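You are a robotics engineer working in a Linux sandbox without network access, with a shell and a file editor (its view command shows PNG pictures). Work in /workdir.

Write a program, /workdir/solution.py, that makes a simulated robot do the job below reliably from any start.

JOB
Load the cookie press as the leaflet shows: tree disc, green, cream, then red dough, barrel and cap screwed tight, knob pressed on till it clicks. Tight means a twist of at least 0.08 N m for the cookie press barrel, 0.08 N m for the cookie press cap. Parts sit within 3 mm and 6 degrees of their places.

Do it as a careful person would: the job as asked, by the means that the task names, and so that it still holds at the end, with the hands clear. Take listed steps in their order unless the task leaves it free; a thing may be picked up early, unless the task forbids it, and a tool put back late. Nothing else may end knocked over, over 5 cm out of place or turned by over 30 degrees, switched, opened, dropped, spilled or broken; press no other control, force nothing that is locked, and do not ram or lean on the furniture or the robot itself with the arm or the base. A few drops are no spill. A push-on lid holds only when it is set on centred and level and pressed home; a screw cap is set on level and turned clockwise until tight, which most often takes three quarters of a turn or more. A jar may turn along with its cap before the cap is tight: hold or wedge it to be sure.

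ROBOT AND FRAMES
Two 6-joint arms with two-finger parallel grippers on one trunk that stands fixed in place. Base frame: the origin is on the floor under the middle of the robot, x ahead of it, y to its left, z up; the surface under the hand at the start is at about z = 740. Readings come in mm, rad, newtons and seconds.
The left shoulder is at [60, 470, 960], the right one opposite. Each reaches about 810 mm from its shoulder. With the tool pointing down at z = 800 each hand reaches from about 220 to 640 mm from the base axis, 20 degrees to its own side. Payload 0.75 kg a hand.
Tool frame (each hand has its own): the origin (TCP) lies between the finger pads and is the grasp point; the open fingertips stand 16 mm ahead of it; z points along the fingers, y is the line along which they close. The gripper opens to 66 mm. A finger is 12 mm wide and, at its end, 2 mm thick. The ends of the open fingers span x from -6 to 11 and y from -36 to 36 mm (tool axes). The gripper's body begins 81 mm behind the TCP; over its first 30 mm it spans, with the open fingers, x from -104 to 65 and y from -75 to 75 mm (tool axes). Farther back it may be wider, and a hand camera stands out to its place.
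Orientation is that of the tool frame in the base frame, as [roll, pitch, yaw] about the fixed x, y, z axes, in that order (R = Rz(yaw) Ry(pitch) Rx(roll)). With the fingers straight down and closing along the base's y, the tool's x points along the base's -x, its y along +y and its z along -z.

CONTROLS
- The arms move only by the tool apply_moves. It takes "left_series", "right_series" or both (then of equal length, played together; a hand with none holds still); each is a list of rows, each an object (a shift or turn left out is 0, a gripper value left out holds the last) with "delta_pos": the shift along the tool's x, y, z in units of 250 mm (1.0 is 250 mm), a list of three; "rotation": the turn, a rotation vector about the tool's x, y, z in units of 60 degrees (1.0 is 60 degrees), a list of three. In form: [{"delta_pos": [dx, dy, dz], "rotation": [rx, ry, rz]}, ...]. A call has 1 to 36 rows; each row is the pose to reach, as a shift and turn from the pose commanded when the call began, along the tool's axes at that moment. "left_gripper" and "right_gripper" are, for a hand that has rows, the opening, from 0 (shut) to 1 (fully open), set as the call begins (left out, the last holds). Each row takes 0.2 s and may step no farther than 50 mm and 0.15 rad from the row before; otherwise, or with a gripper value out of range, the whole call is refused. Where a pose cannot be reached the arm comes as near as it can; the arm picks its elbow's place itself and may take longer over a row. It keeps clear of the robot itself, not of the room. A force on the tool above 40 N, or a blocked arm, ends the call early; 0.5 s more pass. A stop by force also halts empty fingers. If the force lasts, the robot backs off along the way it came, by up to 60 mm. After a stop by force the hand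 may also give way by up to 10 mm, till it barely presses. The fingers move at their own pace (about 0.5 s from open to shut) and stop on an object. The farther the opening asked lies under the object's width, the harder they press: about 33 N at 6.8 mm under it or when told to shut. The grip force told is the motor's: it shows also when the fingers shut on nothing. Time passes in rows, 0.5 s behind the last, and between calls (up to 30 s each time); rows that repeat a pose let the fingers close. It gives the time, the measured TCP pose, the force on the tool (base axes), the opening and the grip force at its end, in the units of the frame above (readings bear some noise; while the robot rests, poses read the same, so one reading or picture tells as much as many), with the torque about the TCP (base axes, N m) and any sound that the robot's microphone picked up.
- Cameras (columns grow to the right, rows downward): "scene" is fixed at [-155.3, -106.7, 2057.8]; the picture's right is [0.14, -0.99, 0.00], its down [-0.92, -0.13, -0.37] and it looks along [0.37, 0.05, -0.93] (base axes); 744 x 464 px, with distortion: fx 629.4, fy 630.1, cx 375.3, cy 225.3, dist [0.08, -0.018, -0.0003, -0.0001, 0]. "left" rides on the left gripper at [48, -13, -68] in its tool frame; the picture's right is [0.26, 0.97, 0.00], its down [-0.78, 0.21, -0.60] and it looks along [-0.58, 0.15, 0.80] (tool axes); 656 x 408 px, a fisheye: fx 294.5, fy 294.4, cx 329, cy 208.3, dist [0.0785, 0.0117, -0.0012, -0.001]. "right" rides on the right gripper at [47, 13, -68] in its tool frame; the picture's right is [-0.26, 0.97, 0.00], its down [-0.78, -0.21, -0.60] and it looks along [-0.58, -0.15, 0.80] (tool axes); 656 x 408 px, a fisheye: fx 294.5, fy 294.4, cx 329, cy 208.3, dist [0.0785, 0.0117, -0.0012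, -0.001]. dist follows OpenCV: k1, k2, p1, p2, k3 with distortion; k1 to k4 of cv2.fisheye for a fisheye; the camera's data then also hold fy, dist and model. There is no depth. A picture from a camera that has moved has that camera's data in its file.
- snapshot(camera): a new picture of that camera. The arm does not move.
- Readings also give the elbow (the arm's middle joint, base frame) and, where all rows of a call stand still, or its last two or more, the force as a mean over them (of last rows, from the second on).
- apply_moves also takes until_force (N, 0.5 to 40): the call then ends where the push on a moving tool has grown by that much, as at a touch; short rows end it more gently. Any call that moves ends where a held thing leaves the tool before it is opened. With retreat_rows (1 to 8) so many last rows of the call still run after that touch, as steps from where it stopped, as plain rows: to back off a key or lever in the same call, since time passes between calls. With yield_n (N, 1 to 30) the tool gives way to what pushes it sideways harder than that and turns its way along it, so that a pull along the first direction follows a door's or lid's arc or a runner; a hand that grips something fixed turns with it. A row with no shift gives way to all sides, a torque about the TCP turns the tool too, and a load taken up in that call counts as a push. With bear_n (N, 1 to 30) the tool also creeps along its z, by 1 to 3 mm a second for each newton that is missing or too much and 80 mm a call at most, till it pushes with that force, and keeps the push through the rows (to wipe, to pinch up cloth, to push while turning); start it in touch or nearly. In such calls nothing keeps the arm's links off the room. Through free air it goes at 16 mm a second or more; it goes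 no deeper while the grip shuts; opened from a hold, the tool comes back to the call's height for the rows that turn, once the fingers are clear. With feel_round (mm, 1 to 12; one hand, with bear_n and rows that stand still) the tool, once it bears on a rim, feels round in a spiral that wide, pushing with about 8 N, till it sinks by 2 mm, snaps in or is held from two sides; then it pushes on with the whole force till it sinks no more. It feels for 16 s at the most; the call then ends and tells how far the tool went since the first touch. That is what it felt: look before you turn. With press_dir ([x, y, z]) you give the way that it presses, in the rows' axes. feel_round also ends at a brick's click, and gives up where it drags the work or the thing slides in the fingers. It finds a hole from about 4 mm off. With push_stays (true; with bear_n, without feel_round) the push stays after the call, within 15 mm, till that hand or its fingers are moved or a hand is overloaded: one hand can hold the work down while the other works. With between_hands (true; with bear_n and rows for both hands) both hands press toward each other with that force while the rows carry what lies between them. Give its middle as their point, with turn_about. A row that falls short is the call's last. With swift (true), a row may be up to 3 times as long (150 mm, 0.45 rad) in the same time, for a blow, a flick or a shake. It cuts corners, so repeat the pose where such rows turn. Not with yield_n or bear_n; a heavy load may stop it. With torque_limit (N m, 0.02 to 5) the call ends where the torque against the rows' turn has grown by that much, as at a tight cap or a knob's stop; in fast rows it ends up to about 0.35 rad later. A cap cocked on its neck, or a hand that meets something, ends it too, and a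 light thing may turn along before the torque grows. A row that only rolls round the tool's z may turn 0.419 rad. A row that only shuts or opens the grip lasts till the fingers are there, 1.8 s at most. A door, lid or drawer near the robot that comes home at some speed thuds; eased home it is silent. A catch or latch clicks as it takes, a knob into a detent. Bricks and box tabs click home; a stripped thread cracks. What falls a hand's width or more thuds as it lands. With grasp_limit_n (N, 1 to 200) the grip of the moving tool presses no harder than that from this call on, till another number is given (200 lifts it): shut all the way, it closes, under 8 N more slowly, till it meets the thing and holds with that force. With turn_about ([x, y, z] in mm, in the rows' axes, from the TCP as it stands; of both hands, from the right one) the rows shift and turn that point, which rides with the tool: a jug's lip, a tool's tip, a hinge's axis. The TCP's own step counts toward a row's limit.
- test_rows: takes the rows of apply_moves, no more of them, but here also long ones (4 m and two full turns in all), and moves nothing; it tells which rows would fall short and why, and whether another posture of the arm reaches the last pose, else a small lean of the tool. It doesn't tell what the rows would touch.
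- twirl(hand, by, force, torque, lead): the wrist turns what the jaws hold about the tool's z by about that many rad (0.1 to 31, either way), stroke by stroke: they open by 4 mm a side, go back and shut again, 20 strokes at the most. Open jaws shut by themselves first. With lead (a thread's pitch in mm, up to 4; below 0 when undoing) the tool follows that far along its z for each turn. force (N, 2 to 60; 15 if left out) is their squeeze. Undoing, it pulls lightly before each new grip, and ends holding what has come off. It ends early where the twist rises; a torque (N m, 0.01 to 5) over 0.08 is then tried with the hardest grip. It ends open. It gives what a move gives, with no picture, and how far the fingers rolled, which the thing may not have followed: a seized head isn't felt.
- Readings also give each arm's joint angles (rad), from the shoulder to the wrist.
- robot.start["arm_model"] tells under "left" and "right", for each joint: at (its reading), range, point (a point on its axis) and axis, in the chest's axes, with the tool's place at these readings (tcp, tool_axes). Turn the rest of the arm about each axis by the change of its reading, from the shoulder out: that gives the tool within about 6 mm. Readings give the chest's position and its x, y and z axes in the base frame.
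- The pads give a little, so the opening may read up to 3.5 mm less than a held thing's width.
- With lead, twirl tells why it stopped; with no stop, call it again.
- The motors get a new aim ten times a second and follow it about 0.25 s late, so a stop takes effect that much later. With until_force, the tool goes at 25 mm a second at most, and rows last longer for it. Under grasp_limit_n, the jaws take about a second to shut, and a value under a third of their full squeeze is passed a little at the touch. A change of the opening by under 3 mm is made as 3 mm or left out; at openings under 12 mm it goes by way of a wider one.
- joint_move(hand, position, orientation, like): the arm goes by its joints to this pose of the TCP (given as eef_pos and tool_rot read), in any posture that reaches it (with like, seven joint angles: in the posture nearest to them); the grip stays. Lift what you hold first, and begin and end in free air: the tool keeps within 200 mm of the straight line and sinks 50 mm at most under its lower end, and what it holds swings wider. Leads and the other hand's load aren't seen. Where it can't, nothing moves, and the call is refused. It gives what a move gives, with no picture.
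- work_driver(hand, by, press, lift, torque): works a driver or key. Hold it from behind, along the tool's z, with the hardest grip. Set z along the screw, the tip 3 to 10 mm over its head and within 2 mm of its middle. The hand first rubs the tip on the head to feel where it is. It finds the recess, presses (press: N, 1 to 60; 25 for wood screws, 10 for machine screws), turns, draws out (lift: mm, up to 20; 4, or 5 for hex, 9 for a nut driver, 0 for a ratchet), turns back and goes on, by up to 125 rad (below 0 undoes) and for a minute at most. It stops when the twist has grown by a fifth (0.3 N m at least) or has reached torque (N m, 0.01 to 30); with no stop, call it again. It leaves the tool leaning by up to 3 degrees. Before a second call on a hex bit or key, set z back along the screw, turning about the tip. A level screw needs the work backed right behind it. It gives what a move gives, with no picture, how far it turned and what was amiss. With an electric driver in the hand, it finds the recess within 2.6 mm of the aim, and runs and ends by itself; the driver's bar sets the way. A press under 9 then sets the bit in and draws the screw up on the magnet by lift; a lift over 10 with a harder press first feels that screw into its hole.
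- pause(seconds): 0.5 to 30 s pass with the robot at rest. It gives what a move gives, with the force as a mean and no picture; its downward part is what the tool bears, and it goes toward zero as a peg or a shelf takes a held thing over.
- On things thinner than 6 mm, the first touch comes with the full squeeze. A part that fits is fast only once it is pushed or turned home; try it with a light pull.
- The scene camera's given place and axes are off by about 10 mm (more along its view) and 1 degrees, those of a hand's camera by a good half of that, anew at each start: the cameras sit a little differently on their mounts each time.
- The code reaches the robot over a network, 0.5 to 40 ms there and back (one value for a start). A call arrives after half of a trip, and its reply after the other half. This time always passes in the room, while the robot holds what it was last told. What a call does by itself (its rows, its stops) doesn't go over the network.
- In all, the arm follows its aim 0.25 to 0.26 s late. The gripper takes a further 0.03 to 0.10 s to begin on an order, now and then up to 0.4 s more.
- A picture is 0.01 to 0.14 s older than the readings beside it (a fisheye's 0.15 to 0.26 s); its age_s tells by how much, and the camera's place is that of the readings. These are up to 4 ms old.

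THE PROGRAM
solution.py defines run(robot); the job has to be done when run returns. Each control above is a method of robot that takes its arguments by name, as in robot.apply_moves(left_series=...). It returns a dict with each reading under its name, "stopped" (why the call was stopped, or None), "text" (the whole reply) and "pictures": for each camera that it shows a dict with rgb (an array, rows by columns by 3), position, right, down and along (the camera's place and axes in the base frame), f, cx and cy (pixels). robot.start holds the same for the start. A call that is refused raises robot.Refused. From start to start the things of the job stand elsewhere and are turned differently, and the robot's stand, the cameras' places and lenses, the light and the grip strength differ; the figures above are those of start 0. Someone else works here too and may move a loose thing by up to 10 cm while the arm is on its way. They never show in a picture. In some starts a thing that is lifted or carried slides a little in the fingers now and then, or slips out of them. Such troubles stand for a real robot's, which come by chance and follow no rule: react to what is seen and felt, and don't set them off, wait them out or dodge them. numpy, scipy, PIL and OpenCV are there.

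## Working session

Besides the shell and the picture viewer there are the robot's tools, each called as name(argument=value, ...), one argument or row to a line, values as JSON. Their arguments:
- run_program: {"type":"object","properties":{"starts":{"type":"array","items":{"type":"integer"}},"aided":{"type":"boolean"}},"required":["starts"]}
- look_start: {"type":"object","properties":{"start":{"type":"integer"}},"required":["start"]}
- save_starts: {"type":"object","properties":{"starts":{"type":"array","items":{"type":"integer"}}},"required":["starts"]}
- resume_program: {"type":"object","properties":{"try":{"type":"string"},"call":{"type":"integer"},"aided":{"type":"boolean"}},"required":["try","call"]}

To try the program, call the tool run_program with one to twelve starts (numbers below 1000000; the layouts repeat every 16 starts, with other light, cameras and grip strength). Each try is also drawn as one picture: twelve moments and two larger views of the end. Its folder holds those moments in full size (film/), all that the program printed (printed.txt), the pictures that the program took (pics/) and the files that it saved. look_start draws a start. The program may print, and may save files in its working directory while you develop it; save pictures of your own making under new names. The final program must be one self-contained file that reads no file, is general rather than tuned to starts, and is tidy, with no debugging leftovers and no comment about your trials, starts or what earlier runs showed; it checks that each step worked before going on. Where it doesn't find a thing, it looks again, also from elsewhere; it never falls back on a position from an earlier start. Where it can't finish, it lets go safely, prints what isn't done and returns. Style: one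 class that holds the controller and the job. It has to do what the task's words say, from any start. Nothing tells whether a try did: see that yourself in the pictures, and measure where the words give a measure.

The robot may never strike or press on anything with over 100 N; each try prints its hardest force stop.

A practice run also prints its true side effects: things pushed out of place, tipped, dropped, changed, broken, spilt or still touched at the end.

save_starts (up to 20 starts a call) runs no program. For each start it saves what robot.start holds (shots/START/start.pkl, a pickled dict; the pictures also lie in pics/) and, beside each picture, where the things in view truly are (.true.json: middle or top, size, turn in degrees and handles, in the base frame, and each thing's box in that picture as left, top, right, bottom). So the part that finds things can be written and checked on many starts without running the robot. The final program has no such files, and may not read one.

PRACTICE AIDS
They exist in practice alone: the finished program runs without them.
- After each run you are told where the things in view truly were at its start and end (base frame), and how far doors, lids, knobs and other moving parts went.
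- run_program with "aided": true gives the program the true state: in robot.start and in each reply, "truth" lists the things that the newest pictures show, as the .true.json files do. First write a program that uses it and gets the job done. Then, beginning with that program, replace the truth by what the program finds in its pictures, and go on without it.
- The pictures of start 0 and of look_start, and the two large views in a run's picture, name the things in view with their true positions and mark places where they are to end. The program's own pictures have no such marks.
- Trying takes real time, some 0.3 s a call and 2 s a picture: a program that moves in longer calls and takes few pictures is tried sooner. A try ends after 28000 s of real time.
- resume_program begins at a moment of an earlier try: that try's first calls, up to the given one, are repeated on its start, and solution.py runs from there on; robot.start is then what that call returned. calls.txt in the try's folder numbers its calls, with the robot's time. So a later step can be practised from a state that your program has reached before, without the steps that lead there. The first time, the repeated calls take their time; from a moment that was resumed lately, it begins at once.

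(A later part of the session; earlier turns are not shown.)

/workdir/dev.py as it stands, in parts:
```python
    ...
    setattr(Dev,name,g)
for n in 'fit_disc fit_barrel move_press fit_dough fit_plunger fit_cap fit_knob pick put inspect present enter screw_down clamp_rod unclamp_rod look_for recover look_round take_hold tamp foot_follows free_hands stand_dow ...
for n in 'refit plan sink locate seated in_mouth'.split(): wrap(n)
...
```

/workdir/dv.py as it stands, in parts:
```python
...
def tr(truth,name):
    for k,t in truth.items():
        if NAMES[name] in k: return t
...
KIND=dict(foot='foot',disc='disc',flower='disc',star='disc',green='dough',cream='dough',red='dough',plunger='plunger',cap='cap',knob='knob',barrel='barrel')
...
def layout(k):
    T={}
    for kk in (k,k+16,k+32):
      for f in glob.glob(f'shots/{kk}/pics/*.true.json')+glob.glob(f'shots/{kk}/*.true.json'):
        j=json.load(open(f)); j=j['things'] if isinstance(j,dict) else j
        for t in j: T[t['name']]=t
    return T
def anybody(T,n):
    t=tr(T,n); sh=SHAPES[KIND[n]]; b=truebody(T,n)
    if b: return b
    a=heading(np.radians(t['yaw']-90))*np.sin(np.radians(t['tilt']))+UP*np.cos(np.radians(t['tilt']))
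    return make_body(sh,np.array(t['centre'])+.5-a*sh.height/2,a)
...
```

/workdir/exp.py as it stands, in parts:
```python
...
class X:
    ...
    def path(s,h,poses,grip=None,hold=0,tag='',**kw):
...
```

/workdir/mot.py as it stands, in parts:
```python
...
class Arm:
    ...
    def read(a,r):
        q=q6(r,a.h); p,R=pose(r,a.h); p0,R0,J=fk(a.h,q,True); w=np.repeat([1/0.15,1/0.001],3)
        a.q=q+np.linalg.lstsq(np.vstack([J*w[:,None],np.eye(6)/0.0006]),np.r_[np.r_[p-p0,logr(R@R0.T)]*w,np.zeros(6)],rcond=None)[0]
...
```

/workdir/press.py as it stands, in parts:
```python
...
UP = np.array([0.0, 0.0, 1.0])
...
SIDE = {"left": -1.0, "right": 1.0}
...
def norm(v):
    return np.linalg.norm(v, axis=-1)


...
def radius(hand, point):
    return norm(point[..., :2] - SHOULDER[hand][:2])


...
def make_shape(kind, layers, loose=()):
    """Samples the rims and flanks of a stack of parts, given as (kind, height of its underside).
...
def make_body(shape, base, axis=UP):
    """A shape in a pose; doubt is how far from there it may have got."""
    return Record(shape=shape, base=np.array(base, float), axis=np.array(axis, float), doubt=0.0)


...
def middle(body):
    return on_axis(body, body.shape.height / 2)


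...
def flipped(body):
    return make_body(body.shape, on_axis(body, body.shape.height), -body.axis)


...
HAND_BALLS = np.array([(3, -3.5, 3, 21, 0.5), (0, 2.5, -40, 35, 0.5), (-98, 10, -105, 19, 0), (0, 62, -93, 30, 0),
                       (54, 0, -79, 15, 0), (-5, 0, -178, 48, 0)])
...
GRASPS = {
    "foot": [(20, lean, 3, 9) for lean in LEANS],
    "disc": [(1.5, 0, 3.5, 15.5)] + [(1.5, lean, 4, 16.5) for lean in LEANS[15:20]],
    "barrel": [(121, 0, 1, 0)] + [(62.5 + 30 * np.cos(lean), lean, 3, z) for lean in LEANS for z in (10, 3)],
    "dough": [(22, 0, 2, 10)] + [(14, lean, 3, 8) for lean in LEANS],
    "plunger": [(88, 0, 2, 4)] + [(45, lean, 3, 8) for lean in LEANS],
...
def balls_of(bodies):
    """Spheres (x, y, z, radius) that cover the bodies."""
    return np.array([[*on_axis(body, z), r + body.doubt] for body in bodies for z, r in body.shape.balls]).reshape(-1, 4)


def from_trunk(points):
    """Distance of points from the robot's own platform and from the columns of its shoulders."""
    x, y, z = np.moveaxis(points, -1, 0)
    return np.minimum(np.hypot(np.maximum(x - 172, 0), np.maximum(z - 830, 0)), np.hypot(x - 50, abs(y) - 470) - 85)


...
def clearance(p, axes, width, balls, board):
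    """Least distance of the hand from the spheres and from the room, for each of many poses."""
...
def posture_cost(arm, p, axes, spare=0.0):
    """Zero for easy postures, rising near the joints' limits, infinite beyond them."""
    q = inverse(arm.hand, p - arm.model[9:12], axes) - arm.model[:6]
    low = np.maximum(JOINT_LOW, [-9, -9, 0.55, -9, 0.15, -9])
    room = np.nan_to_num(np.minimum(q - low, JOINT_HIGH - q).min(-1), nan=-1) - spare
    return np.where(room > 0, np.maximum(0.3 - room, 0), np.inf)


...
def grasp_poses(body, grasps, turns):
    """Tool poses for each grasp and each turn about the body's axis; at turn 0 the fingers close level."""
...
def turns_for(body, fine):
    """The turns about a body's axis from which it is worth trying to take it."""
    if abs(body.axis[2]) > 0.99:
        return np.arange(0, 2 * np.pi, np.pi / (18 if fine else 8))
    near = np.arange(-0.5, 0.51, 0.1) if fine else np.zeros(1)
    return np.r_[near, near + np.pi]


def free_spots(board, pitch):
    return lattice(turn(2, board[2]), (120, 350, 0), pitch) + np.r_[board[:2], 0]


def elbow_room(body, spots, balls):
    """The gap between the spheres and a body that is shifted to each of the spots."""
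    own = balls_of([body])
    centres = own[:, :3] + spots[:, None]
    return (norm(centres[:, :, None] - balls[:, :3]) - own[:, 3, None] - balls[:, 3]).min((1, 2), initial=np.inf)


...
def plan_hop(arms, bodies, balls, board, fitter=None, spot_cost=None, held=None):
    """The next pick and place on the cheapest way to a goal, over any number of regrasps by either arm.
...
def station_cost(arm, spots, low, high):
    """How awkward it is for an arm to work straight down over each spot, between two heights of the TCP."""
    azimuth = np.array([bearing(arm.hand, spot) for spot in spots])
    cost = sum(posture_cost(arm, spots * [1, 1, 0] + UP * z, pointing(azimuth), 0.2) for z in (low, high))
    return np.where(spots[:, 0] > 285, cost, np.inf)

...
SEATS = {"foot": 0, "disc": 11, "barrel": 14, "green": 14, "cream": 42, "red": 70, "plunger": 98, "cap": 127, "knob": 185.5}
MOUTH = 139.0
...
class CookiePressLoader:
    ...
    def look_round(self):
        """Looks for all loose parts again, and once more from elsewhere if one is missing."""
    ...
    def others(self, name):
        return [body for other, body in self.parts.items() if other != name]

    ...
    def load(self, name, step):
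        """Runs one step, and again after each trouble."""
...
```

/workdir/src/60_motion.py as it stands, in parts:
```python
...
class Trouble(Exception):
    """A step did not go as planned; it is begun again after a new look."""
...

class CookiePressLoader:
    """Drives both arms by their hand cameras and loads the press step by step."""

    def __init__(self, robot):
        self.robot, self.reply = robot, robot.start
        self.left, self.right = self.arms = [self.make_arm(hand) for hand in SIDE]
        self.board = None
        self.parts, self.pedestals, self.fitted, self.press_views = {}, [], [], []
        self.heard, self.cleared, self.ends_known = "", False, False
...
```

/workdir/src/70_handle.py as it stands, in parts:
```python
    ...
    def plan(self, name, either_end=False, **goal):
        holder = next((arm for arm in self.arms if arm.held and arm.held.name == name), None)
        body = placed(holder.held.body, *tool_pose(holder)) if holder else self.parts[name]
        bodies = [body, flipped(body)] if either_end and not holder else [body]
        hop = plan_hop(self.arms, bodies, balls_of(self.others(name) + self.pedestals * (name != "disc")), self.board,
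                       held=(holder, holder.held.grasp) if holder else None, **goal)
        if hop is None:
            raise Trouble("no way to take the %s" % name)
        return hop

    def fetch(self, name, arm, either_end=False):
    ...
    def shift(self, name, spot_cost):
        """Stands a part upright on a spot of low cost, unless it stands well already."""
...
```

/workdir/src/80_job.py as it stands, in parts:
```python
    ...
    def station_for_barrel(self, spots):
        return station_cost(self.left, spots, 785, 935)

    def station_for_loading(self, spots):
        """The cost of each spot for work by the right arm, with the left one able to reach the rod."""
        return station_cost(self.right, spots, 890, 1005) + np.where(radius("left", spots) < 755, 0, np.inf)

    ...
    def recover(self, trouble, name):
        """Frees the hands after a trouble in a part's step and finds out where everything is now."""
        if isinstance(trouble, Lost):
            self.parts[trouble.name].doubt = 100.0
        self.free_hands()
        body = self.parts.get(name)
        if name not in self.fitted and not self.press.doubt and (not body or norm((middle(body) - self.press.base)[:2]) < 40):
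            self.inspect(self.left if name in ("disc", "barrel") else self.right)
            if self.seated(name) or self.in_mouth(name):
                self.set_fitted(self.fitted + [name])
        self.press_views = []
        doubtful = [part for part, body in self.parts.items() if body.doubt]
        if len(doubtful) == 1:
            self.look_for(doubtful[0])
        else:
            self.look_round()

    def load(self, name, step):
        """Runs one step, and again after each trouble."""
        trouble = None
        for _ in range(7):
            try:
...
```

```bash
cd /workdir && cat > /tmp/t13.py <<'E'
from dv import *
for k in range(16):
    T=layout(k); b=tr(T,'board'); print(k,b['centre'][:2],' '.join('%s%s%s'%(n[:3],tuple(int(v) for v in tr(T,n)['centre']),'t%d'%tr(T,n)['tilt'] if tr(T,n)['tilt']>3 else '') for n in ('foot','green','cream','red','plunger','cap','knob','barrel','disc')).replace(', ',','))
E
./py /tmp/t13.py; cat src/20_shapes.py | head -120
```

```text
0 [356.0, -7.0] foo(456,66,764) gre(286,-287,764) cre(223,-379,764) red(367,-135,764) plu(502,-222,800) cap(447,-356,763) kno(405,321,764) bar(499,208,772)t90 dis(284,237,761)
1 [455.0, -100.0] foo(541,-127,764) gre(489,-477,764) cre(448,-218,764) red(362,-213,764) plu(511,-226,800) cap(552,-341,763) kno(577,189,764) bar(579,38,772)t90 dis(385,145,761)
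2 [400.0, 67.0] foo(488,27,764) gre(430,-345,760)t26 cre(433,-201,764) red(239,-252,764) plu(513,231,800) cap(540,-262,763) kno(402,398,764) bar(534,161,772)t90 dis(330,312,761)
3 [455.0, 100.0] foo(359,119,764) gre(550,-268,764) cre(439,-207,764) red(419,-46,764) plu(573,20,800) cap(575,-50,763) kno(556,465,764) bar(599,142,772)t90 dis(385,345,761)
4 [451.0, -85.0] foo(427,-113,764) gre(305,-104,764) cre(442,-358,764) red(460,-294,764) plu(532,-282,800) cap(575,-126,763) kno(544,256,764) bar(507,120,772)t90 dis(384,161,761)
5 [496.0, -39.0] foo(575,32,764) gre(379,-116,764) cre(447,-387,764) red(509,-166,764) plu(613,-213,800) cap(570,-290,763) kno(565,299,764) bar(576,136,772)t90 dis(432,208,761)
6 [549.0, 14.0] foo(556,-15,764) gre(396,-372,764) cre(577,-272,764) red(452,-105,764) plu(611,-184,800) cap(608,-339,763) kno(625,351,764) bar(668,265,772)t90 dis(481,259,761)
7 [405.0, -20.0] foo(343,-5,764) gre(386,-258,764) cre(252,-285,764) red(326,-360,764) plu(473,-334,800) cap(488,-262,763) kno(497,357,764) bar(547,265,772)t90 dis(335,224,761)
8 [409.0, -97.0] foo(332,-131,764) gre(262,-471,764) cre(453,-469,764) red(421,-190,764) plu(558,-182,800) cap(515,-274,763) kno(513,248,764) bar(568,166,772)t90 dis(338,148,761)
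9 [443.0, -77.0] foo(447,-76,764) gre(311,-67,764) cre(423,-228,764) red(485,-357,764) plu(511,-263,800) cap(560,-348,763) kno(550,233,764) bar(585,-54,772)t90 dis(371,168,761)
10 [498.0, 140.0] foo(589,210,764) gre(398,-252,764) cre(339,-22,764) red(455,-87,764) plu(631,67,800) cap(559,-181,763) kno(573,430,764) bar(639,444,772)t90 dis(421,383,761)
11 [355.0, 0.0] foo(333,47,764) gre(344,-299,764) cre(236,-2,764) red(340,-90,764) plu(419,-351,800) cap(494,-77,763) kno(470,356,764) bar(499,69,772)t90 dis(285,245,761)
12 [355.0, -50.0] foo(340,-17,764) gre(377,-244,764) cre(222,-334,764) red(341,-409,764) plu(480,-122,800) cap(504,-388,763) kno(383,274,764) bar(485,-20,772)t90 dis(285,195,761)
13 [402.0, 55.0] foo(362,20,764) gre(267,-125,764) cre(321,-330,764) red(402,-355,760)t31 plu(466,212,800) cap(468,-252,763) kno(522,378,764) bar(550,98,772)t90 dis(328,298,761)
14 [452.0, -6.0] foo(401,-5,764) gre(479,-221,764) cre(417,-180,764) red(276,-167,760)t28 plu(602,4,800) cap(576,-315,763) kno(578,332,764) bar(547,242,772)t90 dis(381,239,761)
15 [405.0, 50.0] foo(394,41,764) gre(283,82,764) cre(376,-65,764) red(210,-142,758)t90 plu(517,85,800) cap(490,-67,763) kno(535,360,764) bar(525,206,772)t90 dis(335,295,761)
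# ---------------------------------------------------------------- shapes

# Cross-sections as (radius, height, whether that corner shows as a line inside the silhouette).
PROFILES = {
    "foot": [(17.3, 0, 0), (34.2, 0, 0), (34.2, 3, 1), (27.4, 10, 0), (27.4, 28, 1), (23.9, 28, 1),
             (23.9, 10.8, 0), (17.3, 10.8, 0)],
    "disc": [(0, 0, 0), (22.8, 0, 0), (22.8, 3, 0), (0, 3, 0)],
    "barrel": [(20, 0, 0), (22.7, 0, 1), (22.7, 125, 1), (20, 125, 0)],
    "dough": [(0, 0, 0), (16.9, 0, 0), (18.4, 1.5, 0), (18.4, 26.5, 0), (16.9, 28, 0), (0, 28, 0)],
    "plunger": [(0, 0, 0), (19.2, 0, 0), (19.2, 11.7, 1), (5.7, 11.7, 1), (5.7, 98, 0), (4.5, 100, 0),
                (0, 100, 0)],
    "cap": [(23.5, 0, 0), (27, 0, 0), (27, 17, 1), (11, 17, 1), (11, 26, 1), (6.35, 26, 1),
            (6.35, 15, 0), (23.5, 15, 0)],
    "knob": [(0, 0, 0), (14.4, 0, 0), (14.4, 12.5, 0), (17, 13, 0), (19.7, 17, 0), (19.7, 25, 0),
             (18.3, 28, 0), (15, 29, 0), (0, 29, 0)],
}
GRID = 6  # cells per mm of a shape's cross-section


def make_shape(kind, layers, loose=()):
    """Samples the rims and flanks of a stack of parts, given as (kind, height of its underside).

    Loose parts hide things and take up room, but their own edges are not looked for.
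    """
    profiles = [np.array(PROFILES[part], float) + [0, z, 0] for part, z in (*layers, *loose)]
    reach, height = np.vstack(profiles)[:, :2].max(0)
    solid = np.zeros((int(height * GRID) + 13, int(reach * GRID) + 13), np.uint8)
    for (part, _), p in zip((*layers, *loose), profiles):
        if part != "barrel":
            corners = np.c_[np.where(p[:, 0] == 0, -2, p[:, 0]), p[:, 1] + 1] * GRID
            cv2.fillPoly(solid, [np.round(corners).astype(np.int32)], 1)
    rims, flanks = [], []
    for (part, _), p in zip(layers, profiles):
        along = np.roll(p, -1, 0)[:, :2] - p[:, :2]
        normals = unit(np.c_[along[:, 1], -along[:, 0]])
        for i, (r, z, line) in enumerate(p):
            angles = np.linspace(0, 2 * np.pi, int(r * 3), endpoint=False)
            rims += [(r, z, a, *normals[i - 1], *normals[i], line, part == "barrel") for a in angles]
            count = int(norm(along[i]) / 2)
            if normals[i, 0] > 0.05 and count > 1:
                flanks += [(*(p[i, :2] + along[i] * t), *normals[i]) for t in (np.arange(count) + 0.5) / count]
    skin = np.vstack([np.linspace(p, np.roll(p, -1, 0), 25)[..., :2].reshape(-1, 2) for p in profiles])
    bounds = np.linspace(0, height, int(height / 32) + 2)
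    balls = [((low + high) / 2, norm(skin[(skin[:, 1] >= low) & (skin[:, 1] <= high)] - [0, (low + high) / 2]).max())
             for low, high in zip(bounds, bounds[1:])]
    return Record(kind=kind, rims=np.array(rims), flanks=np.array(flanks).reshape(-1, 4), skin=skin, balls=np.array(balls),
                  radius=reach, height=height, solid=cv2.erode(solid, np.ones((3, 3), np.uint8)) > 0)


SHAPES = {kind: make_shape(kind, [(kind, 0)]) for kind in PROFILES}


def make_body(shape, base, axis=UP):
    """A shape in a pose; doubt is how far from there it may have got."""
    return Record(shape=shape, base=np.array(base, float), axis=np.array(axis, float), doubt=0.0)


def on_axis(body, height):
    return body.base + body.axis * height


def middle(body):
    return on_axis(body, body.shape.height / 2)


def ring(body, height, size):
    """Points on a circle round the body's axis."""
    return on_axis(body, height) + turn(2, np.arange(16) * np.pi / 8)[:, :, 0] @ frame(body.axis).T * size


def flipped(body):
    return make_body(body.shape, on_axis(body, body.shape.height), -body.axis)


def placed(body, p, axes):
    """A body that is given in the axes of a frame, in the frame's own surroundings."""
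    return make_body(body.shape, p + axes @ body.base, axes @ body.axis)


def seen_from(body, p, axes):
    return placed(body, -p @ axes, axes.T)


def hides(body, points, eye):
    """Which of the points lie behind the body's opaque material, seen from eye."""
    shape, rays = body.shape, unit(eye - points)
    size = np.hypot(shape.radius, shape.height / 2)
    nearest = ((middle(body) - points) * rays).sum(1)
    near = norm(points + rays * np.maximum(nearest, 0)[:, None] - middle(body)) < size
    steps = np.maximum(nearest[near, None] + np.arange(-size, size, 1.0), 0.7)
    local = (points[near, None] + rays[near, None] * steps[..., None] - body.base) @ frame(body.axis)
    rows = np.clip(((local[..., 2] + 1) * GRID + 0.5).astype(int), 0, shape.solid.shape[0] - 1)
    columns = np.minimum((norm(local[..., :2]) * GRID + 0.5).astype(int), shape.solid.shape[1] - 1)
    near[near] = shape.solid[rows, columns].any(1)
    return near


def outline(body, eye, others=()):
    """Points and tangents of the body's silhouette and sharp rims that can be seen from eye."""
    axes = frame(body.axis)
    e = (eye - body.base) @ axes
    out, azimuth = max(norm(e[:2]), 1e-6), np.arctan2(e[1], e[0])
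    r, z, a, r0, z0, r1, z1, line, clear = body.shape.rims.T
    before, after = (nr * (out * np.cos(a - azimuth) - r) + nz * (e[2] - z) > 0 for nr, nz in ((r0, z0), (r1, z1)))
    keep = np.where(clear > 0, line > 0, (before != after) | (before & (line > 0)))
    r, z, a = r[keep], z[keep], a[keep]
    points, tangents = [np.c_[r * np.cos(a), r * np.sin(a), z]], [np.c_[-np.sin(a), np.cos(a), 0 * a]]
    r, z, nr, nz = body.shape.flanks.T
    c = (r - nz * (e[2] - z) / nr) / out
    r, z, nr, nz, c = (v[abs(c) < 1] for v in (r, z, nr, nz, c))
    for a in (azimuth + np.arccos(c), azimuth - np.arccos(c)):
        points.append(np.c_[r * np.cos(a), r * np.sin(a), z])
        tangents.append(np.c_[-nz * np.cos(a), -nz * np.sin(a), nr])
    points, tangents = np.vstack(points) @ axes.T + body.base, np.vstack(tangents) @ axes.T
    for screen in (body, *others):
        seen = ~hides(screen, points, eye)
        points, tangents = points[seen], tangents[seen]
    return points, tangents
```

```bash
cd /workdir && ls shots; cat > /tmp/t14.py <<'E'
from dv import *
for kk in (15,31,47,2,18,13,29,45,14,30,46):
    for f in glob.glob(f'shots/{kk}/pics/*scene.true.json')+glob.glob(f'shots/{kk}/*scene.true.json'):
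        j=json.load(open(f)); j=j['things'] if isinstance(j,dict) else j
        for t in j:
            if 'dough' in t['name'] and t['tilt']>3 or 'board' in t['name'] and kk==15: print(kk,{k:v for k,v in t.items() if k not in('box',)})
E
./py /tmp/t14.py; cat src/40_find.py
```

```text
0
1
10
11
12
13
14
15
16
18
2
29
3
30
31
4
47
5
6
7
8
9
15 {'name': 'chilled red dough', 'centre': [210.0, -142.0, 758.0], 'size': [37.0, 36.0, 28.0], 'yaw': 89.0, 'tilt': 90, 'foot_top_z': [736.0, 781.0]}
15 {'name': 'blue work board', 'centre': [405.0, 50.0, 750.0], 'size': [800.0, 330.0, 20.0], 'yaw': -90.0, 'tilt': 0, 'foot_top_z': [740.0, 760.0]}
31 {'name': 'chilled red dough', 'centre': [210.0, -141.0, 758.0], 'size': [37.0, 36.0, 28.0], 'yaw': 89.0, 'tilt': 90, 'foot_top_z': [736.0, 781.0]}
47 {'name': 'chilled red dough', 'centre': [210.0, -142.0, 758.0], 'size': [37.0, 36.0, 28.0], 'yaw': 89.0, 'tilt': 90, 'foot_top_z': [736.0, 781.0]}
2 {'name': 'chilled green dough', 'centre': [430.0, -345.0, 760.0], 'size': [37.0, 36.0, 28.0], 'yaw': -175.0, 'tilt': 26, 'foot_top_z': [739.0, 781.0]}
18 {'name': 'chilled green dough', 'centre': [430.0, -345.0, 760.0], 'size': [37.0, 36.0, 28.0], 'yaw': -175.0, 'tilt': 26, 'foot_top_z': [739.0, 781.0]}
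13 {'name': 'chilled red dough', 'centre': [402.0, -355.0, 760.0], 'size': [37.0, 36.0, 28.0], 'yaw': -40.0, 'tilt': 31, 'foot_top_z': [735.0, 786.0]}
29 {'name': 'chilled red dough', 'centre': [402.0, -355.0, 760.0], 'size': [37.0, 36.0, 28.0], 'yaw': -40.0, 'tilt': 31, 'foot_top_z': [735.0, 786.0]}
14 {'name': 'chilled red dough', 'centre': [276.0, -167.0, 760.0], 'size': [37.0, 36.0, 28.0], 'yaw': -117.0, 'tilt': 28, 'foot_top_z': [736.0, 784.0]}
30 {'name': 'chilled red dough', 'centre': [276.0, -167.0, 760.0], 'size': [37.0, 36.0, 28.0], 'yaw': -117.0, 'tilt': 28, 'foot_top_z': [736.0, 784.0]}
# ---------------------------------------------------------------- finding parts

# Each part's shape and its tint: log red/green, log blue/green and log green against the board's blue.
PARTS = {"disc": ("disc", (-0.61, -0.27, 4.87)), "flower": ("disc", (0.67, 0.04, 4.3)),
         "star": ("disc", (0.0, -0.7, 5.1)), "green": ("dough", (-0.32, -0.31, 4.89)),
         "red": ("dough", (0.49, 0.09, 4.51)), "foot": ("foot", (0.15, -0.15, 4.25)),
         "cap": ("cap", (0.24, -0.24, 4.47)), "knob": ("knob", (-0.07, 0.1, 4.1)),
         "plunger": ("plunger", (-0.09, 0.08, 5.17)), "cream": ("dough", (-0.11, -0.02, 5.2)),
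         "barrel": ("barrel", (-0.15, 0.14, 4.82))}
# The hue, as the first two entries of a tint, of what may be seen down the barrel.
HUES = {"disc": (-0.4, -0.2), "green": (-0.27, -0.28), "cream": (0.0, -0.14), "red": (0.52, 0.05)}
BOARD_RGB = np.array([80.0, 115.0, 160.0])
PEDESTAL = 10.0
# Angles between a part's axis and the vertical at which it can rest, the likeliest first.
RESTS = {"foot": (0, np.pi, 1.84), "disc": (0,), "barrel": (np.pi / 2, 0, np.pi), "dough": (0, np.pi / 2),
         "plunger": (0, 1.726), "cap": (0, np.pi, np.pi / 2), "knob": (0, np.pi, 1.27), "press": (0, 1.655)}


def on_board(board, point, margin=0.0):
    local = (point[..., :2] - board[:2]) @ turn(2, board[2])[:2, :2]
    return (abs(local) < BOARD_HALF - margin).all(-1)


def depth_below(shape, axis):
    """How far a shape with this axis reaches below its middle."""
    r, z = shape.skin.T
    return (r * norm(axis[:2]) - (z - shape.height / 2) * axis[2]).max()


def resting(shape, spot, floor, tilt=0.0, azimuth=0.0):
    """A body that rests on a floor at that height, with its middle over the spot."""
    axis = heading(azimuth) * np.sin(tilt) + UP * np.cos(tilt)
    return make_body(shape, np.r_[spot[:2], floor + depth_below(shape, axis)] - axis * shape.height / 2, axis)


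def come_to_rest(body):
    """The resting pose on the board that is nearest to a body's pose."""
    tilt = min(RESTS[body.shape.kind] + (np.pi,) * (body.shape.kind == "dough"), key=lambda t: abs(np.cos(t) - body.axis[2]))
    return resting(body.shape, middle(body), BOARD_Z, tilt, np.arctan2(body.axis[1], body.axis[0]))


def find_balance(views, board):
    """Gains that give the board its known colour in one camera, where there is no glare on it."""
    patches = lattice(turn(2, board[2]), (150, 380, 0), 15) + np.r_[board[:2], BOARD_Z]
    colours = np.vstack([sample(v.image, project(v, patches))[sample(v.free, project(v, patches)) > 0] for v in views])
    return BOARD_RGB / np.median(colours[blueness(colours) > np.percentile(blueness(colours), 60)], 0)


def tints(views, points):
    """The tint of each point: its median over the views that see it."""
    seen = []
    for view in views:
        pixels = project(view, points)
        seen.append(np.where(sample(view.free, pixels)[..., None] > 0, sample(view.image, pixels) * view.arm.balance, np.inf))
    ranked = np.sort(seen, 0)
    count = np.isfinite(ranked).sum(0, keepdims=True)
    rgb = np.log(np.take_along_axis(ranked, count // 2, 0)[0].clip(0, 1e4) + 15)
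    return np.stack([rgb[..., 0] - rgb[..., 1], rgb[..., 2] - rgb[..., 1], rgb[..., 1]], -1)


def likeness(tint, name):
    spread = (0.075, 0.08, 0.17) if name in ("barrel", "cream", "plunger") else (0.13, 0.11, 0.3)
    return np.exp(-0.5 * norm((tint - PARTS[name][1]) / spread) ** 2)


def share_of(hue, view, points, margin):
    """The share of the points that show a hue in a view."""
    seen = sample(view.free, project(view, points)) > 0
    return (seen & (norm(tints([view], points)[:, :2] - HUES[hue]) < margin)).mean()


def is_missing(body, view):
    """Whether the view shows bare board where the body should hide it."""
    red, blue, green = tints([view], ring(body, 2, 0.7 * body.shape.radius)).T
    return ((blue > 0.12) & (blue - red > 0.33) & (green > 4.35)).mean() > 0.75


def tint_map(views, board):
    """Tints over the board and the table round it, at the height of the parts."""
    grid = np.stack(np.meshgrid(np.arange(-240, 181, 3.0), np.arange(-520, 520, 3.0), 767.0, indexing="ij"), -1)[:, :, 0]
    grid = grid @ turn(2, board[2]).T + np.r_[board[:2], 0]
    return grid, tints(views, grid)


def likely_spots(name, grid, tint, taken):
    """Up to five spots that have the part's tint, away from the bodies that are known."""
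    score = likeness(tint, name)
    for body in taken:
        for height in np.linspace(0, body.shape.height, 7):
            score[norm(grid[..., :2] - on_axis(body, height)[:2]) < body.shape.radius + 3] = 0
    size = 6.0 if name in ("foot", "barrel") else 3.0
    score, spots = cv2.GaussianBlur(score, (0, 0), size) - cv2.GaussianBlur(score, (0, 0), 3 * size), []
    least = max(0.25 * score.max(), 0.03)
    while len(spots) < 5 and score.max() > least:
        spots.append(grid[np.unravel_index(score.argmax(), score.shape)])
        score[norm(grid - spots[-1]) < 45] = 0
    return spots


def level_axes(body):
    """Axes whose z is up and whose x lies under the body's own axis."""
    return turn(2, np.arctan2(body.axis[1], body.axis[0]))


def settle_fit(body, views, others, reaches=(5, 3, 2, 2)):
    """Fits a body that rests on something; one that stands on an end is held upright."""
    tilt = 0.002 if abs(body.axis[2]) > 0.999 else 0.1
    return fit_body(body, views, (10, 10, 0.7 + 10 * tilt, 0.002 if tilt < 0.1 else 0.2, tilt, 0.2), level_axes(body),
                    others, reaches)


def sure_match(shape):
    """The share of its outline that a part shows when it is well found; the clear barrel shows less."""
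    return 0.36 if shape.kind in ("barrel", "press") else 0.5


def nearest_views(views, spot):
    return sorted(views, key=lambda view: norm(view.eye - spot) + 1000 * (sample(view.free, project(view, spot)) == 0))[:6]


def rest_at(shape, spot, views, board, others):
    """The resting pose near a spot that best explains the pictures."""
    kind, best, reach = shape.kind, None, 28 if shape.radius > 30 else 14
    views = nearest_views(views, spot)
    floors = [BOARD_Z + PEDESTAL, BOARD_Z, TABLE_Z] if kind == "disc" else [BOARD_Z, TABLE_Z]
    if on_board(board, spot, 30):
        floors.pop()
    for tilt in RESTS[kind] + (() if on_board(board, spot, 30) or shape.height > 40 else (0.5,)):
        whole = np.pi if tilt == np.pi / 2 and kind in ("barrel", "dough") else 2 * np.pi
        found = []
        for azimuth in np.arange(0, whole, 9.0 / shape.height + 0.07) if np.sin(tilt) > 0.01 else [0.0]:
            body = resting(shape, spot, floors[0], tilt, azimuth)
            shifts = lattice(level_axes(body), (reach + 0.35 * shape.height * np.sin(tilt), reach, 0), 2.0)
            shifts = np.vstack([shifts + UP * (floor - floors[0]) for floor in floors])
            found.append(search_body(body, views, shifts))
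        for body in sorted(found, key=lambda b: -b.support)[:2]:
            body = settle_fit(body, views, others)
            if best is None or body.match > best.match + 0.02:
                best = body
        if best.match > sure_match(shape) + (0 if on_board(board, spot, 30) else 0.2):
            break
    return best


def find_part(name, shape, views, board, chart, others, hints=()):
    """The best body for a part among the hinted spots and those of its tint, or None."""
    best = None
    for spot in [*likely_spots(name, *chart, others), *hints]:
        body = rest_at(shape, spot, views, board, others)
        if best is None or body.match > best.match + 0.05:
            best = body
        if best.match > sure_match(shape):
            break
    return best if best is not None and best.match > max(0.65 * sure_match(shape), 0.32) else None


def find_again(old, views, others):
    """A part in the pose that it had, close to its last place, or None. The clear barrel is sought farther."""
    reach = 110 if old.doubt and old.shape.kind == "barrel" else 14
    views = nearest_views(views, middle(old))
    body = settle_fit(search_body(old, views, lattice(np.eye(3), (reach, reach, 0), 2.0)), views, others)
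    return body if body.match > sure_match(old.shape) else None
```

```bash
cd /workdir && cat > /tmp/t15.py <<'E'
from dv import *
L,R=arms=[Record(hand=h,model=np.zeros(18),stops=[]) for h in SIDE]
for k,n in ((15,'red'),(10,'red'),(0,'cream'),(12,'cream'),(11,'cream'),(2,'red')):
  T=layout(k); board=np.r_[tr(T,'board')['centre'][:2],0]; P={n:anybody(T,n) for n in KIND}
  b=P[n]; balls=balls_of([b for m,b in P.items() if m!=n]); print(k,b.base,b.axis); res=[]
  for body in (b,flipped(b)):
    p,axes=grasp_poses(body,GRASPS['dough'],turns_for(body,True))
    for arm in arms:
        for g in range(len(p)):
            pc=posture_cost(arm,p[g],axes[g])+posture_cost(arm,p[g]+UP*55,axes[g]); ok=np.isfinite(pc)&(axes[g][:,2,2]<-0.15)
            if not ok.any(): continue
            gap=clearance(p[g],axes[g],62,balls,board); gap[~ok]=-99; t=gap.argmax()
            ko=min((from_trunk(p[g,t]+((HAND_BALLS[:, :3] + np.outer(HAND_BALLS[:, 4], [0, 62, 0])) * [1, side, 1])@axes[g,t].T)-HAND_BALLS[:,3]).min() for side in (-1,1))
            res.append((gap[t],arm.hand,g,int(np.degrees(GRASPS['dough'][g][1])),'ko %.1f'%ko,'pc %.2f'%pc[t],p[g,t],axes[g,t][:,2],axes[g,t][:,0]))
  for r in sorted(res,key=lambda r:-r[0])[:7]: print('  %.1f'%r[0],*r[1:])
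E
./py /tmp/t15.py
```

```text
15 [ 196.5 -141.3  758.5] [ 1. -0.  0.]
  10.2 right 25 70 ko 18.7 pc 0.00 [ 216.1 -141.6  765. ] [-0.3  0.  -0.9] [-0.9  0.   0.3]
  10.2 right 7 -110 ko 18.7 pc 0.00 [ 216.1 -141.6  765. ] [-0.3  0.  -0.9] [-0.9  0.   0.3]
  9.4 right 11 -70 ko 16.5 pc 0.00 [ 210.4 -141.5  767. ] [-0.3  0.  -0.9] [ 0.9 -0.  -0.3]
  9.4 right 29 110 ko 16.5 pc 0.00 [ 210.4 -141.5  767. ] [-0.3  0.  -0.9] [ 0.9 -0.  -0.3]
  9.1 right 12 -59 ko 19.5 pc 0.07 [ 211.9 -141.5  766.9] [-0.5  0.  -0.9] [ 0.9 -0.  -0.5]
  9.1 right 30 119 ko 19.5 pc 0.07 [ 211.9 -141.5  766.9] [-0.5  0.  -0.9] [ 0.9 -0.  -0.5]
  9.0 right 13 -50 ko 20.2 pc 0.23 [ 213.3 -141.5  766.6] [-0.6  0.  -0.8] [ 0.8 -0.  -0.6]
10 [455. -87. 750.] [0. 0. 1.]
  16.5 right 0 0 ko 218.1 pc 0.15 [457. -87. 782.] [ 0.  0. -1.] [-1.  0. -0.]
  6.5 right 18 0 ko 217.9 pc 0.19 [458. -87. 772.] [ 0.  0. -1.] [-1.  0. -0.]
  6.5 right 36 180 ko 169.0 pc 0.15 [452. -87. 772.] [-0. -0. -1.] [ 1.  0. -0.]
  6.0 right 17 -10 ko 234.5 pc 0.45 [459.3 -87.  771.4] [-0.2  0.  -1. ] [-1.   0.   0.2]
  6.0 right 35 170 ko 147.2 pc 0.04 [450.7 -87.  771.4] [ 0.2  0.  -1. ] [1.  0.  0.2]
  5.8 left 14 -40 ko 180.5 pc 0.45 [453.7 -79.7 768.2] [ 0.1 -0.6 -0.8] [ 0.1 -0.8  0.6]
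  5.8 right 14 -40 ko 119.6 pc 0.28 [448.  -89.5 768.2] [ 0.6  0.2 -0.8] [0.7 0.3 0.6]
0 [ 223. -379.  750.] [0. 0. 1.]
  6.0 right 0 0 ko 16.0 pc 0.25 [ 225. -379.  782.] [ 0.  0. -1.] [-1.  0. -0.]
  6.0 right 17 -10 ko 17.7 pc 0.05 [ 227.3 -379.   771.4] [-0.2  0.  -1. ] [-1.   0.   0.2]
  6.0 right 35 170 ko 15.2 pc 0.03 [ 227.1 -377.5  771.4] [-0.2 -0.1 -1. ] [-0.9 -0.3  0.2]
  5.8 right 14 -40 ko 14.8 pc 0.00 [ 228.7 -383.8  768.2] [-0.5  0.4 -0.8] [-0.6  0.5  0.6]
  5.8 right 32 140 ko 28.4 pc 0.00 [ 230.3 -380.3  768.2] [-0.6  0.1 -0.8] [-0.8  0.1  0.6]
  5.7 right 16 -20 ko 31.7 pc 0.00 [ 228.6 -379.   770.5] [-0.3  0.  -0.9] [-0.9  0.   0.3]
  5.7 right 34 160 ko 15.9 pc 0.00 [ 227.8 -376.2  770.5] [-0.3 -0.2 -0.9] [-0.8 -0.5  0.3]
12 [ 222. -334.  750.] [0. 0. 1.]
  6.0 right 0 0 ko 16.0 pc 0.09 [ 224. -334.  782.] [ 0.  0. -1.] [-1.  0. -0.]
  6.0 right 17 -10 ko 17.2 pc 0.00 [ 226.3 -334.   771.4] [-0.2  0.  -1. ] [-1.   0.   0.2]
  6.0 right 35 170 ko 14.2 pc 0.00 [ 226.1 -332.5  771.4] [-0.2 -0.1 -1. ] [-0.9 -0.3  0.2]
  5.7 right 16 -20 ko 30.7 pc 0.00 [ 227.6 -334.   770.5] [-0.3  0.  -0.9] [-0.9  0.   0.3]
  5.7 right 34 160 ko 14.9 pc 0.00 [ 226.8 -331.2  770.5] [-0.3 -0.2 -0.9] [-0.8 -0.5  0.3]
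  5.6 right 15 -29 ko 26.7 pc 0.00 [ 228.5 -332.9  769.4] [-0.5 -0.1 -0.9] [-0.9 -0.2  0.5]
  5.6 right 33 150 ko 13.2 pc 0.00 [ 227.1 -329.8  769.4] [-0.4 -0.3 -0.9] [-0.7 -0.6  0.5]
11 [236.  -2. 750.] [0. 0. 1.]
  16.5 left 0 0 ko 27.0 pc 0.00 [234.  -2. 782.] [-0.  0. -1.] [ 1. -0. -0.]
  16.5 right 0 0 ko 27.0 pc 0.00 [234.  -2. 782.] [-0.  0. -1.] [ 1. -0. -0.]
  6.5 left 18 0 ko 26.0 pc 0.00 [233.  -2. 772.] [-0.  0. -1.] [ 1. -0. -0.]
  6.5 right 18 0 ko 26.0 pc 0.00 [233.  -2. 772.] [-0.  0. -1.] [ 1. -0. -0.]
  6.5 left 36 180 ko 26.0 pc 0.00 [233.  -2. 772.] [-0. -0. -1.] [ 1.  0. -0.]
  6.5 right 36 180 ko 26.0 pc 0.00 [233.  -2. 772.] [-0. -0. -1.] [ 1.  0. -0.]
  6.0 left 17 -10 ko 25.6 pc 0.02 [240.3  -2.  771.4] [-0.2  0.  -1. ] [-1.   0.   0.2]
2 [ 239. -252.  750.] [0. 0. 1.]
  16.5 right 0 0 ko 30.0 pc 0.00 [ 237. -252.  782.] [-0.  0. -1.] [ 1. -0. -0.]
  6.5 right 18 0 ko 23.2 pc 0.00 [ 236.  -251.5  772. ] [-0.  0. -1.] [ 1.  -0.2 -0. ]
  6.5 right 36 180 ko 28.0 pc 0.00 [ 236. -252.  772.] [-0. -0. -1.] [ 1.  0. -0.]
  6.0 right 17 -10 ko 27.8 pc 0.00 [ 243.3 -252.   771.4] [-0.2  0.  -1. ] [-1.   0.   0.2]
  6.0 right 35 170 ko 19.1 pc 0.00 [ 242.3 -249.2  771.4] [-0.1 -0.1 -1. ] [-0.8 -0.6  0.2]
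  5.8 right 14 -40 ko 44.4 pc 0.00 [ 246.3 -250.7  768.2] [-0.6 -0.1 -0.8] [-0.8 -0.1  0.6]
  5.8 right 32 140 ko 17.9 pc 0.00 [ 242.7 -245.6  768.2] [-0.3 -0.6 -0.8] [-0.4 -0.7  0.6]
```

```bash
cd /workdir && cat > /tmp/t16.py <<'E'
from dv import *
L,R=arms=[Record(hand=h,model=np.zeros(18),stops=[]) for h in SIDE]
PRESS=make_shape('press',[('foot',0),('barrel',14)],[('disc',11)])
k=15;T=layout(k); board=np.r_[tr(T,'board')['centre'][:2],0]; P={n:anybody(T,n) for n in KIND}
for n in ('barrel','disc','green','cream'): del P[n]
sp=free_spots(board,30.); cost=station_cost(R,sp,890,1005)+np.where(radius('left',sp)<755,0,np.inf)
print([(tuple(s[:2].astype(int)),round(c,2)) for s,c in zip(sp,cost) if np.isfinite(c)])
for st in [None]+[s for s,c in zip(sp,cost) if np.isfinite(c)][::2]:
    Q=dict(P)
    if st is not None: Q['foot']=make_body(PRESS,st+UP*750)
    n='red'; s=''
    for i in range(6):
        h=plan_hop(arms,[Q[n],flipped(Q[n])],balls_of([b for m,b in Q.items() if m!=n]),board,fitter=R)
        if h is None: s+='FAIL'; break
        s+='%s%d '%(h.arm.hand[0],round(np.degrees(GRASPS['dough'][h.grasp][1])))
        if h.place is None: break
        Q[n]=h.place; s+='%s%s '%(h.place.base,h.place.axis)
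    print(st,s)
E
./py /tmp/t16.py | sed 's/np.int64//g; s/np.float64//g'
```

```text
[(((315), (-220)), (0.0)), (((315), (-190)), (0.0)), (((315), (-160)), (0.0)), (((315), (-130)), (0.0)), (((315), (-100)), (0.0)), (((315), (-70)), (0.0)), (((315), (-40)), (0.07)), (((315), (-10)), (0.34)), (((345), (-220)), (0.0)), (((345), (-190)), (0.0)), (((345), (-160)), (0.0)), (((345), (-130)), (0.0)), (((345), (-100)), (0.0)), (((345), (-70)), (0.04)), (((345), (-40)), (0.21)), (((375), (-190)), (0.0)), (((375), (-160)), (0.0)), (((375), (-130)), (0.0)), (((375), (-100)), (0.03)), (((375), (-70)), (0.12)), (((405), (-190)), (0.0)), (((405), (-160)), (0.0)), (((405), (-130)), (0.02)), (((405), (-100)), (0.09)), (((405), (-70)), (0.38)), (((435), (-160)), (0.03)), (((435), (-130)), (0.09)), (((435), (-100)), (0.35)), (((465), (-160)), (0.13)), (((465), (-130)), (0.38))]
None r50 [ 495. -280.  750.][0. 0. 1.] r0 
[ 315. -220.    0.] FAIL
[ 315. -160.    0.] FAIL
[ 315. -100.    0.] FAIL
[315. -40.   0.] r-80 [ 525.  -266.   768.4][-0. -1.  0.] r-40 [ 285. -280.  750.][0. 0. 1.] r0 
[ 345. -220.    0.] r-80 [ 525.  -266.   768.4][-0. -1.  0.] r-40 [ 465. -280.  750.][0. 0. 1.] r0 
[ 345. -160.    0.] r-80 [ 525.  -266.   768.4][-0. -1.  0.] r-40 [ 285. -280.  750.][0. 0. 1.] r0 
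[ 345. -100.    0.] r-80 [ 525.  -266.   768.4][-0. -1.  0.] r-40 [ 285. -280.  750.][0. 0. 1.] r0 
[345. -40.   0.] r-70 [ 525.  -266.   768.4][-0. -1.  0.] r-40 [ 285. -280.  750.][0. 0. 1.] r0 
[ 375. -160.    0.] r-70 [ 525.  -266.   768.4][-0. -1.  0.] r-40 [ 285. -280.  750.][0. 0. 1.] r0 
[ 375. -100.    0.] r-70 [ 525.  -266.   768.4][-0. -1.  0.] r-40 [ 285. -280.  750.][0. 0. 1.] r0 
[ 405. -190.    0.] r-70 [ 525.  -266.   768.4][-0. -1.  0.] r-40 [ 285. -280.  750.][0. 0. 1.] r0 
[ 405. -130.    0.] r-70 [ 525.  -266.   768.4][-0. -1.  0.] r-40 [ 285. -280.  750.][0. 0. 1.] r0 
[405. -70.   0.] r-70 [ 525.  -266.   768.4][-0. -1.  0.] r-40 [ 285. -280.  750.][0. 0. 1.] r0 
[ 435. -130.    0.] r-70 [ 525.  -266.   768.4][-0. -1.  0.] r-40 [ 285. -280.  750.][0. 0. 1.] r0 
[ 465. -160.    0.] r-70 [ 525.  -266.   768.4][-0. -1.  0.] r-40 [ 285. -280.  750.][0. 0. 1.] r0 
```

```bash
cd /workdir && cat > /tmp/e2.py <<'E'
import sys; sys.path.insert(0,'/tmp'); from ed import *
f='60_motion.py'
sub(f,"""class CookiePressLoader:""","""class Blocked(Trouble):
    \"\"\"Neither hand can get at a part where it lies.\"\"\"

    def __init__(self, name):
        super().__init__("there is no way to take the %s" % name)
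        self.name = name


class CookiePressLoader:""")
f='70_handle.py'
sub(f,"""        hop = plan_hop(self.arms, bodies, balls_of(self.others(name) + self.pedestals * (name != "disc")), self.board,
                       held=(holder, holder.held.grasp) if holder else None, **goal)
        if hop is None:
            raise Trouble("no way to take the %s" % name)
        return hop
""","""        balls = balls_of(self.others(name) + self.pedestals * (name != "disc"))
        if name == "foot" and not holder:
            balls = np.vstack([balls, balls_of([body])[body.shape.balls[:, 0] > MOUTH]])
        hop = plan_hop(self.arms, bodies, balls, self.board, held=(holder, holder.held.grasp) if holder else None, **goal)
        if hop is None:
            raise Blocked(name)
        return hop
""")
s=open('/workdir/src/70_handle.py').read().rstrip('\n')+'''

    def make_room(self, name):
        """Moves the nearest of the job's other parts farther from one that can't be taken."""
        spot = middle(self.parts[name])
        gaps = {other: elbow_room(body, np.zeros((1, 3)), balls_of([self.parts[name]]))[0] - 0.3 * body.shape.height
                for other, body in self.parts.items() if other in SEATS and other != name}
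        other = min(gaps, key=gaps.get)
        least = norm((middle(self.parts[other]) - spot)[:2]) + 35

        def spot_cost(spots):
            away = norm((spots - spot)[:, :2])
            if other != "foot":
                cost = np.min([station_cost(arm, spots, 770, 860) for arm in self.arms], 0)
            else:
                cost = self.station_for_loading(spots) if "barrel" in self.fitted else self.station_for_barrel(spots)
            return cost + np.where(away > least, np.maximum(200 - away, 0) * 0.005, np.inf)

        self.shift(other, spot_cost)
'''
open('/workdir/src/70_handle.py','w').write(s)
f='80_job.py'
sub(f,"""        else:
            self.look_round()

    def load""","""        else:
            self.look_round()
        if isinstance(trouble, Blocked):
            self.make_room(trouble.name)

    def load""")
E
python3 /tmp/e2.py && python3 build.py && sed -i "s/free_hands stand_down/free_hands stand_down make_room/" dev.py && ./py /tmp/t7.py | tail -5; cat solution.py
```

```text
1764 lines
      barrel [621.2  -8.5 774.2] t88.9 m0.42 real 11
  57  110.5  > fit_disc disc
  57  110.5    = plan foot False -> hop(right g20 lean30 -> [340.2 -69.1 750. ] t0.0) 
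  57  110.5    > pick foot hop(right g20 lean30 -> [340.2 -69.1 750. ] t0.0)

import sys; sys.path.insert(0,'/workdir')
import dev
def run(robot): dev.drive(robot)
```

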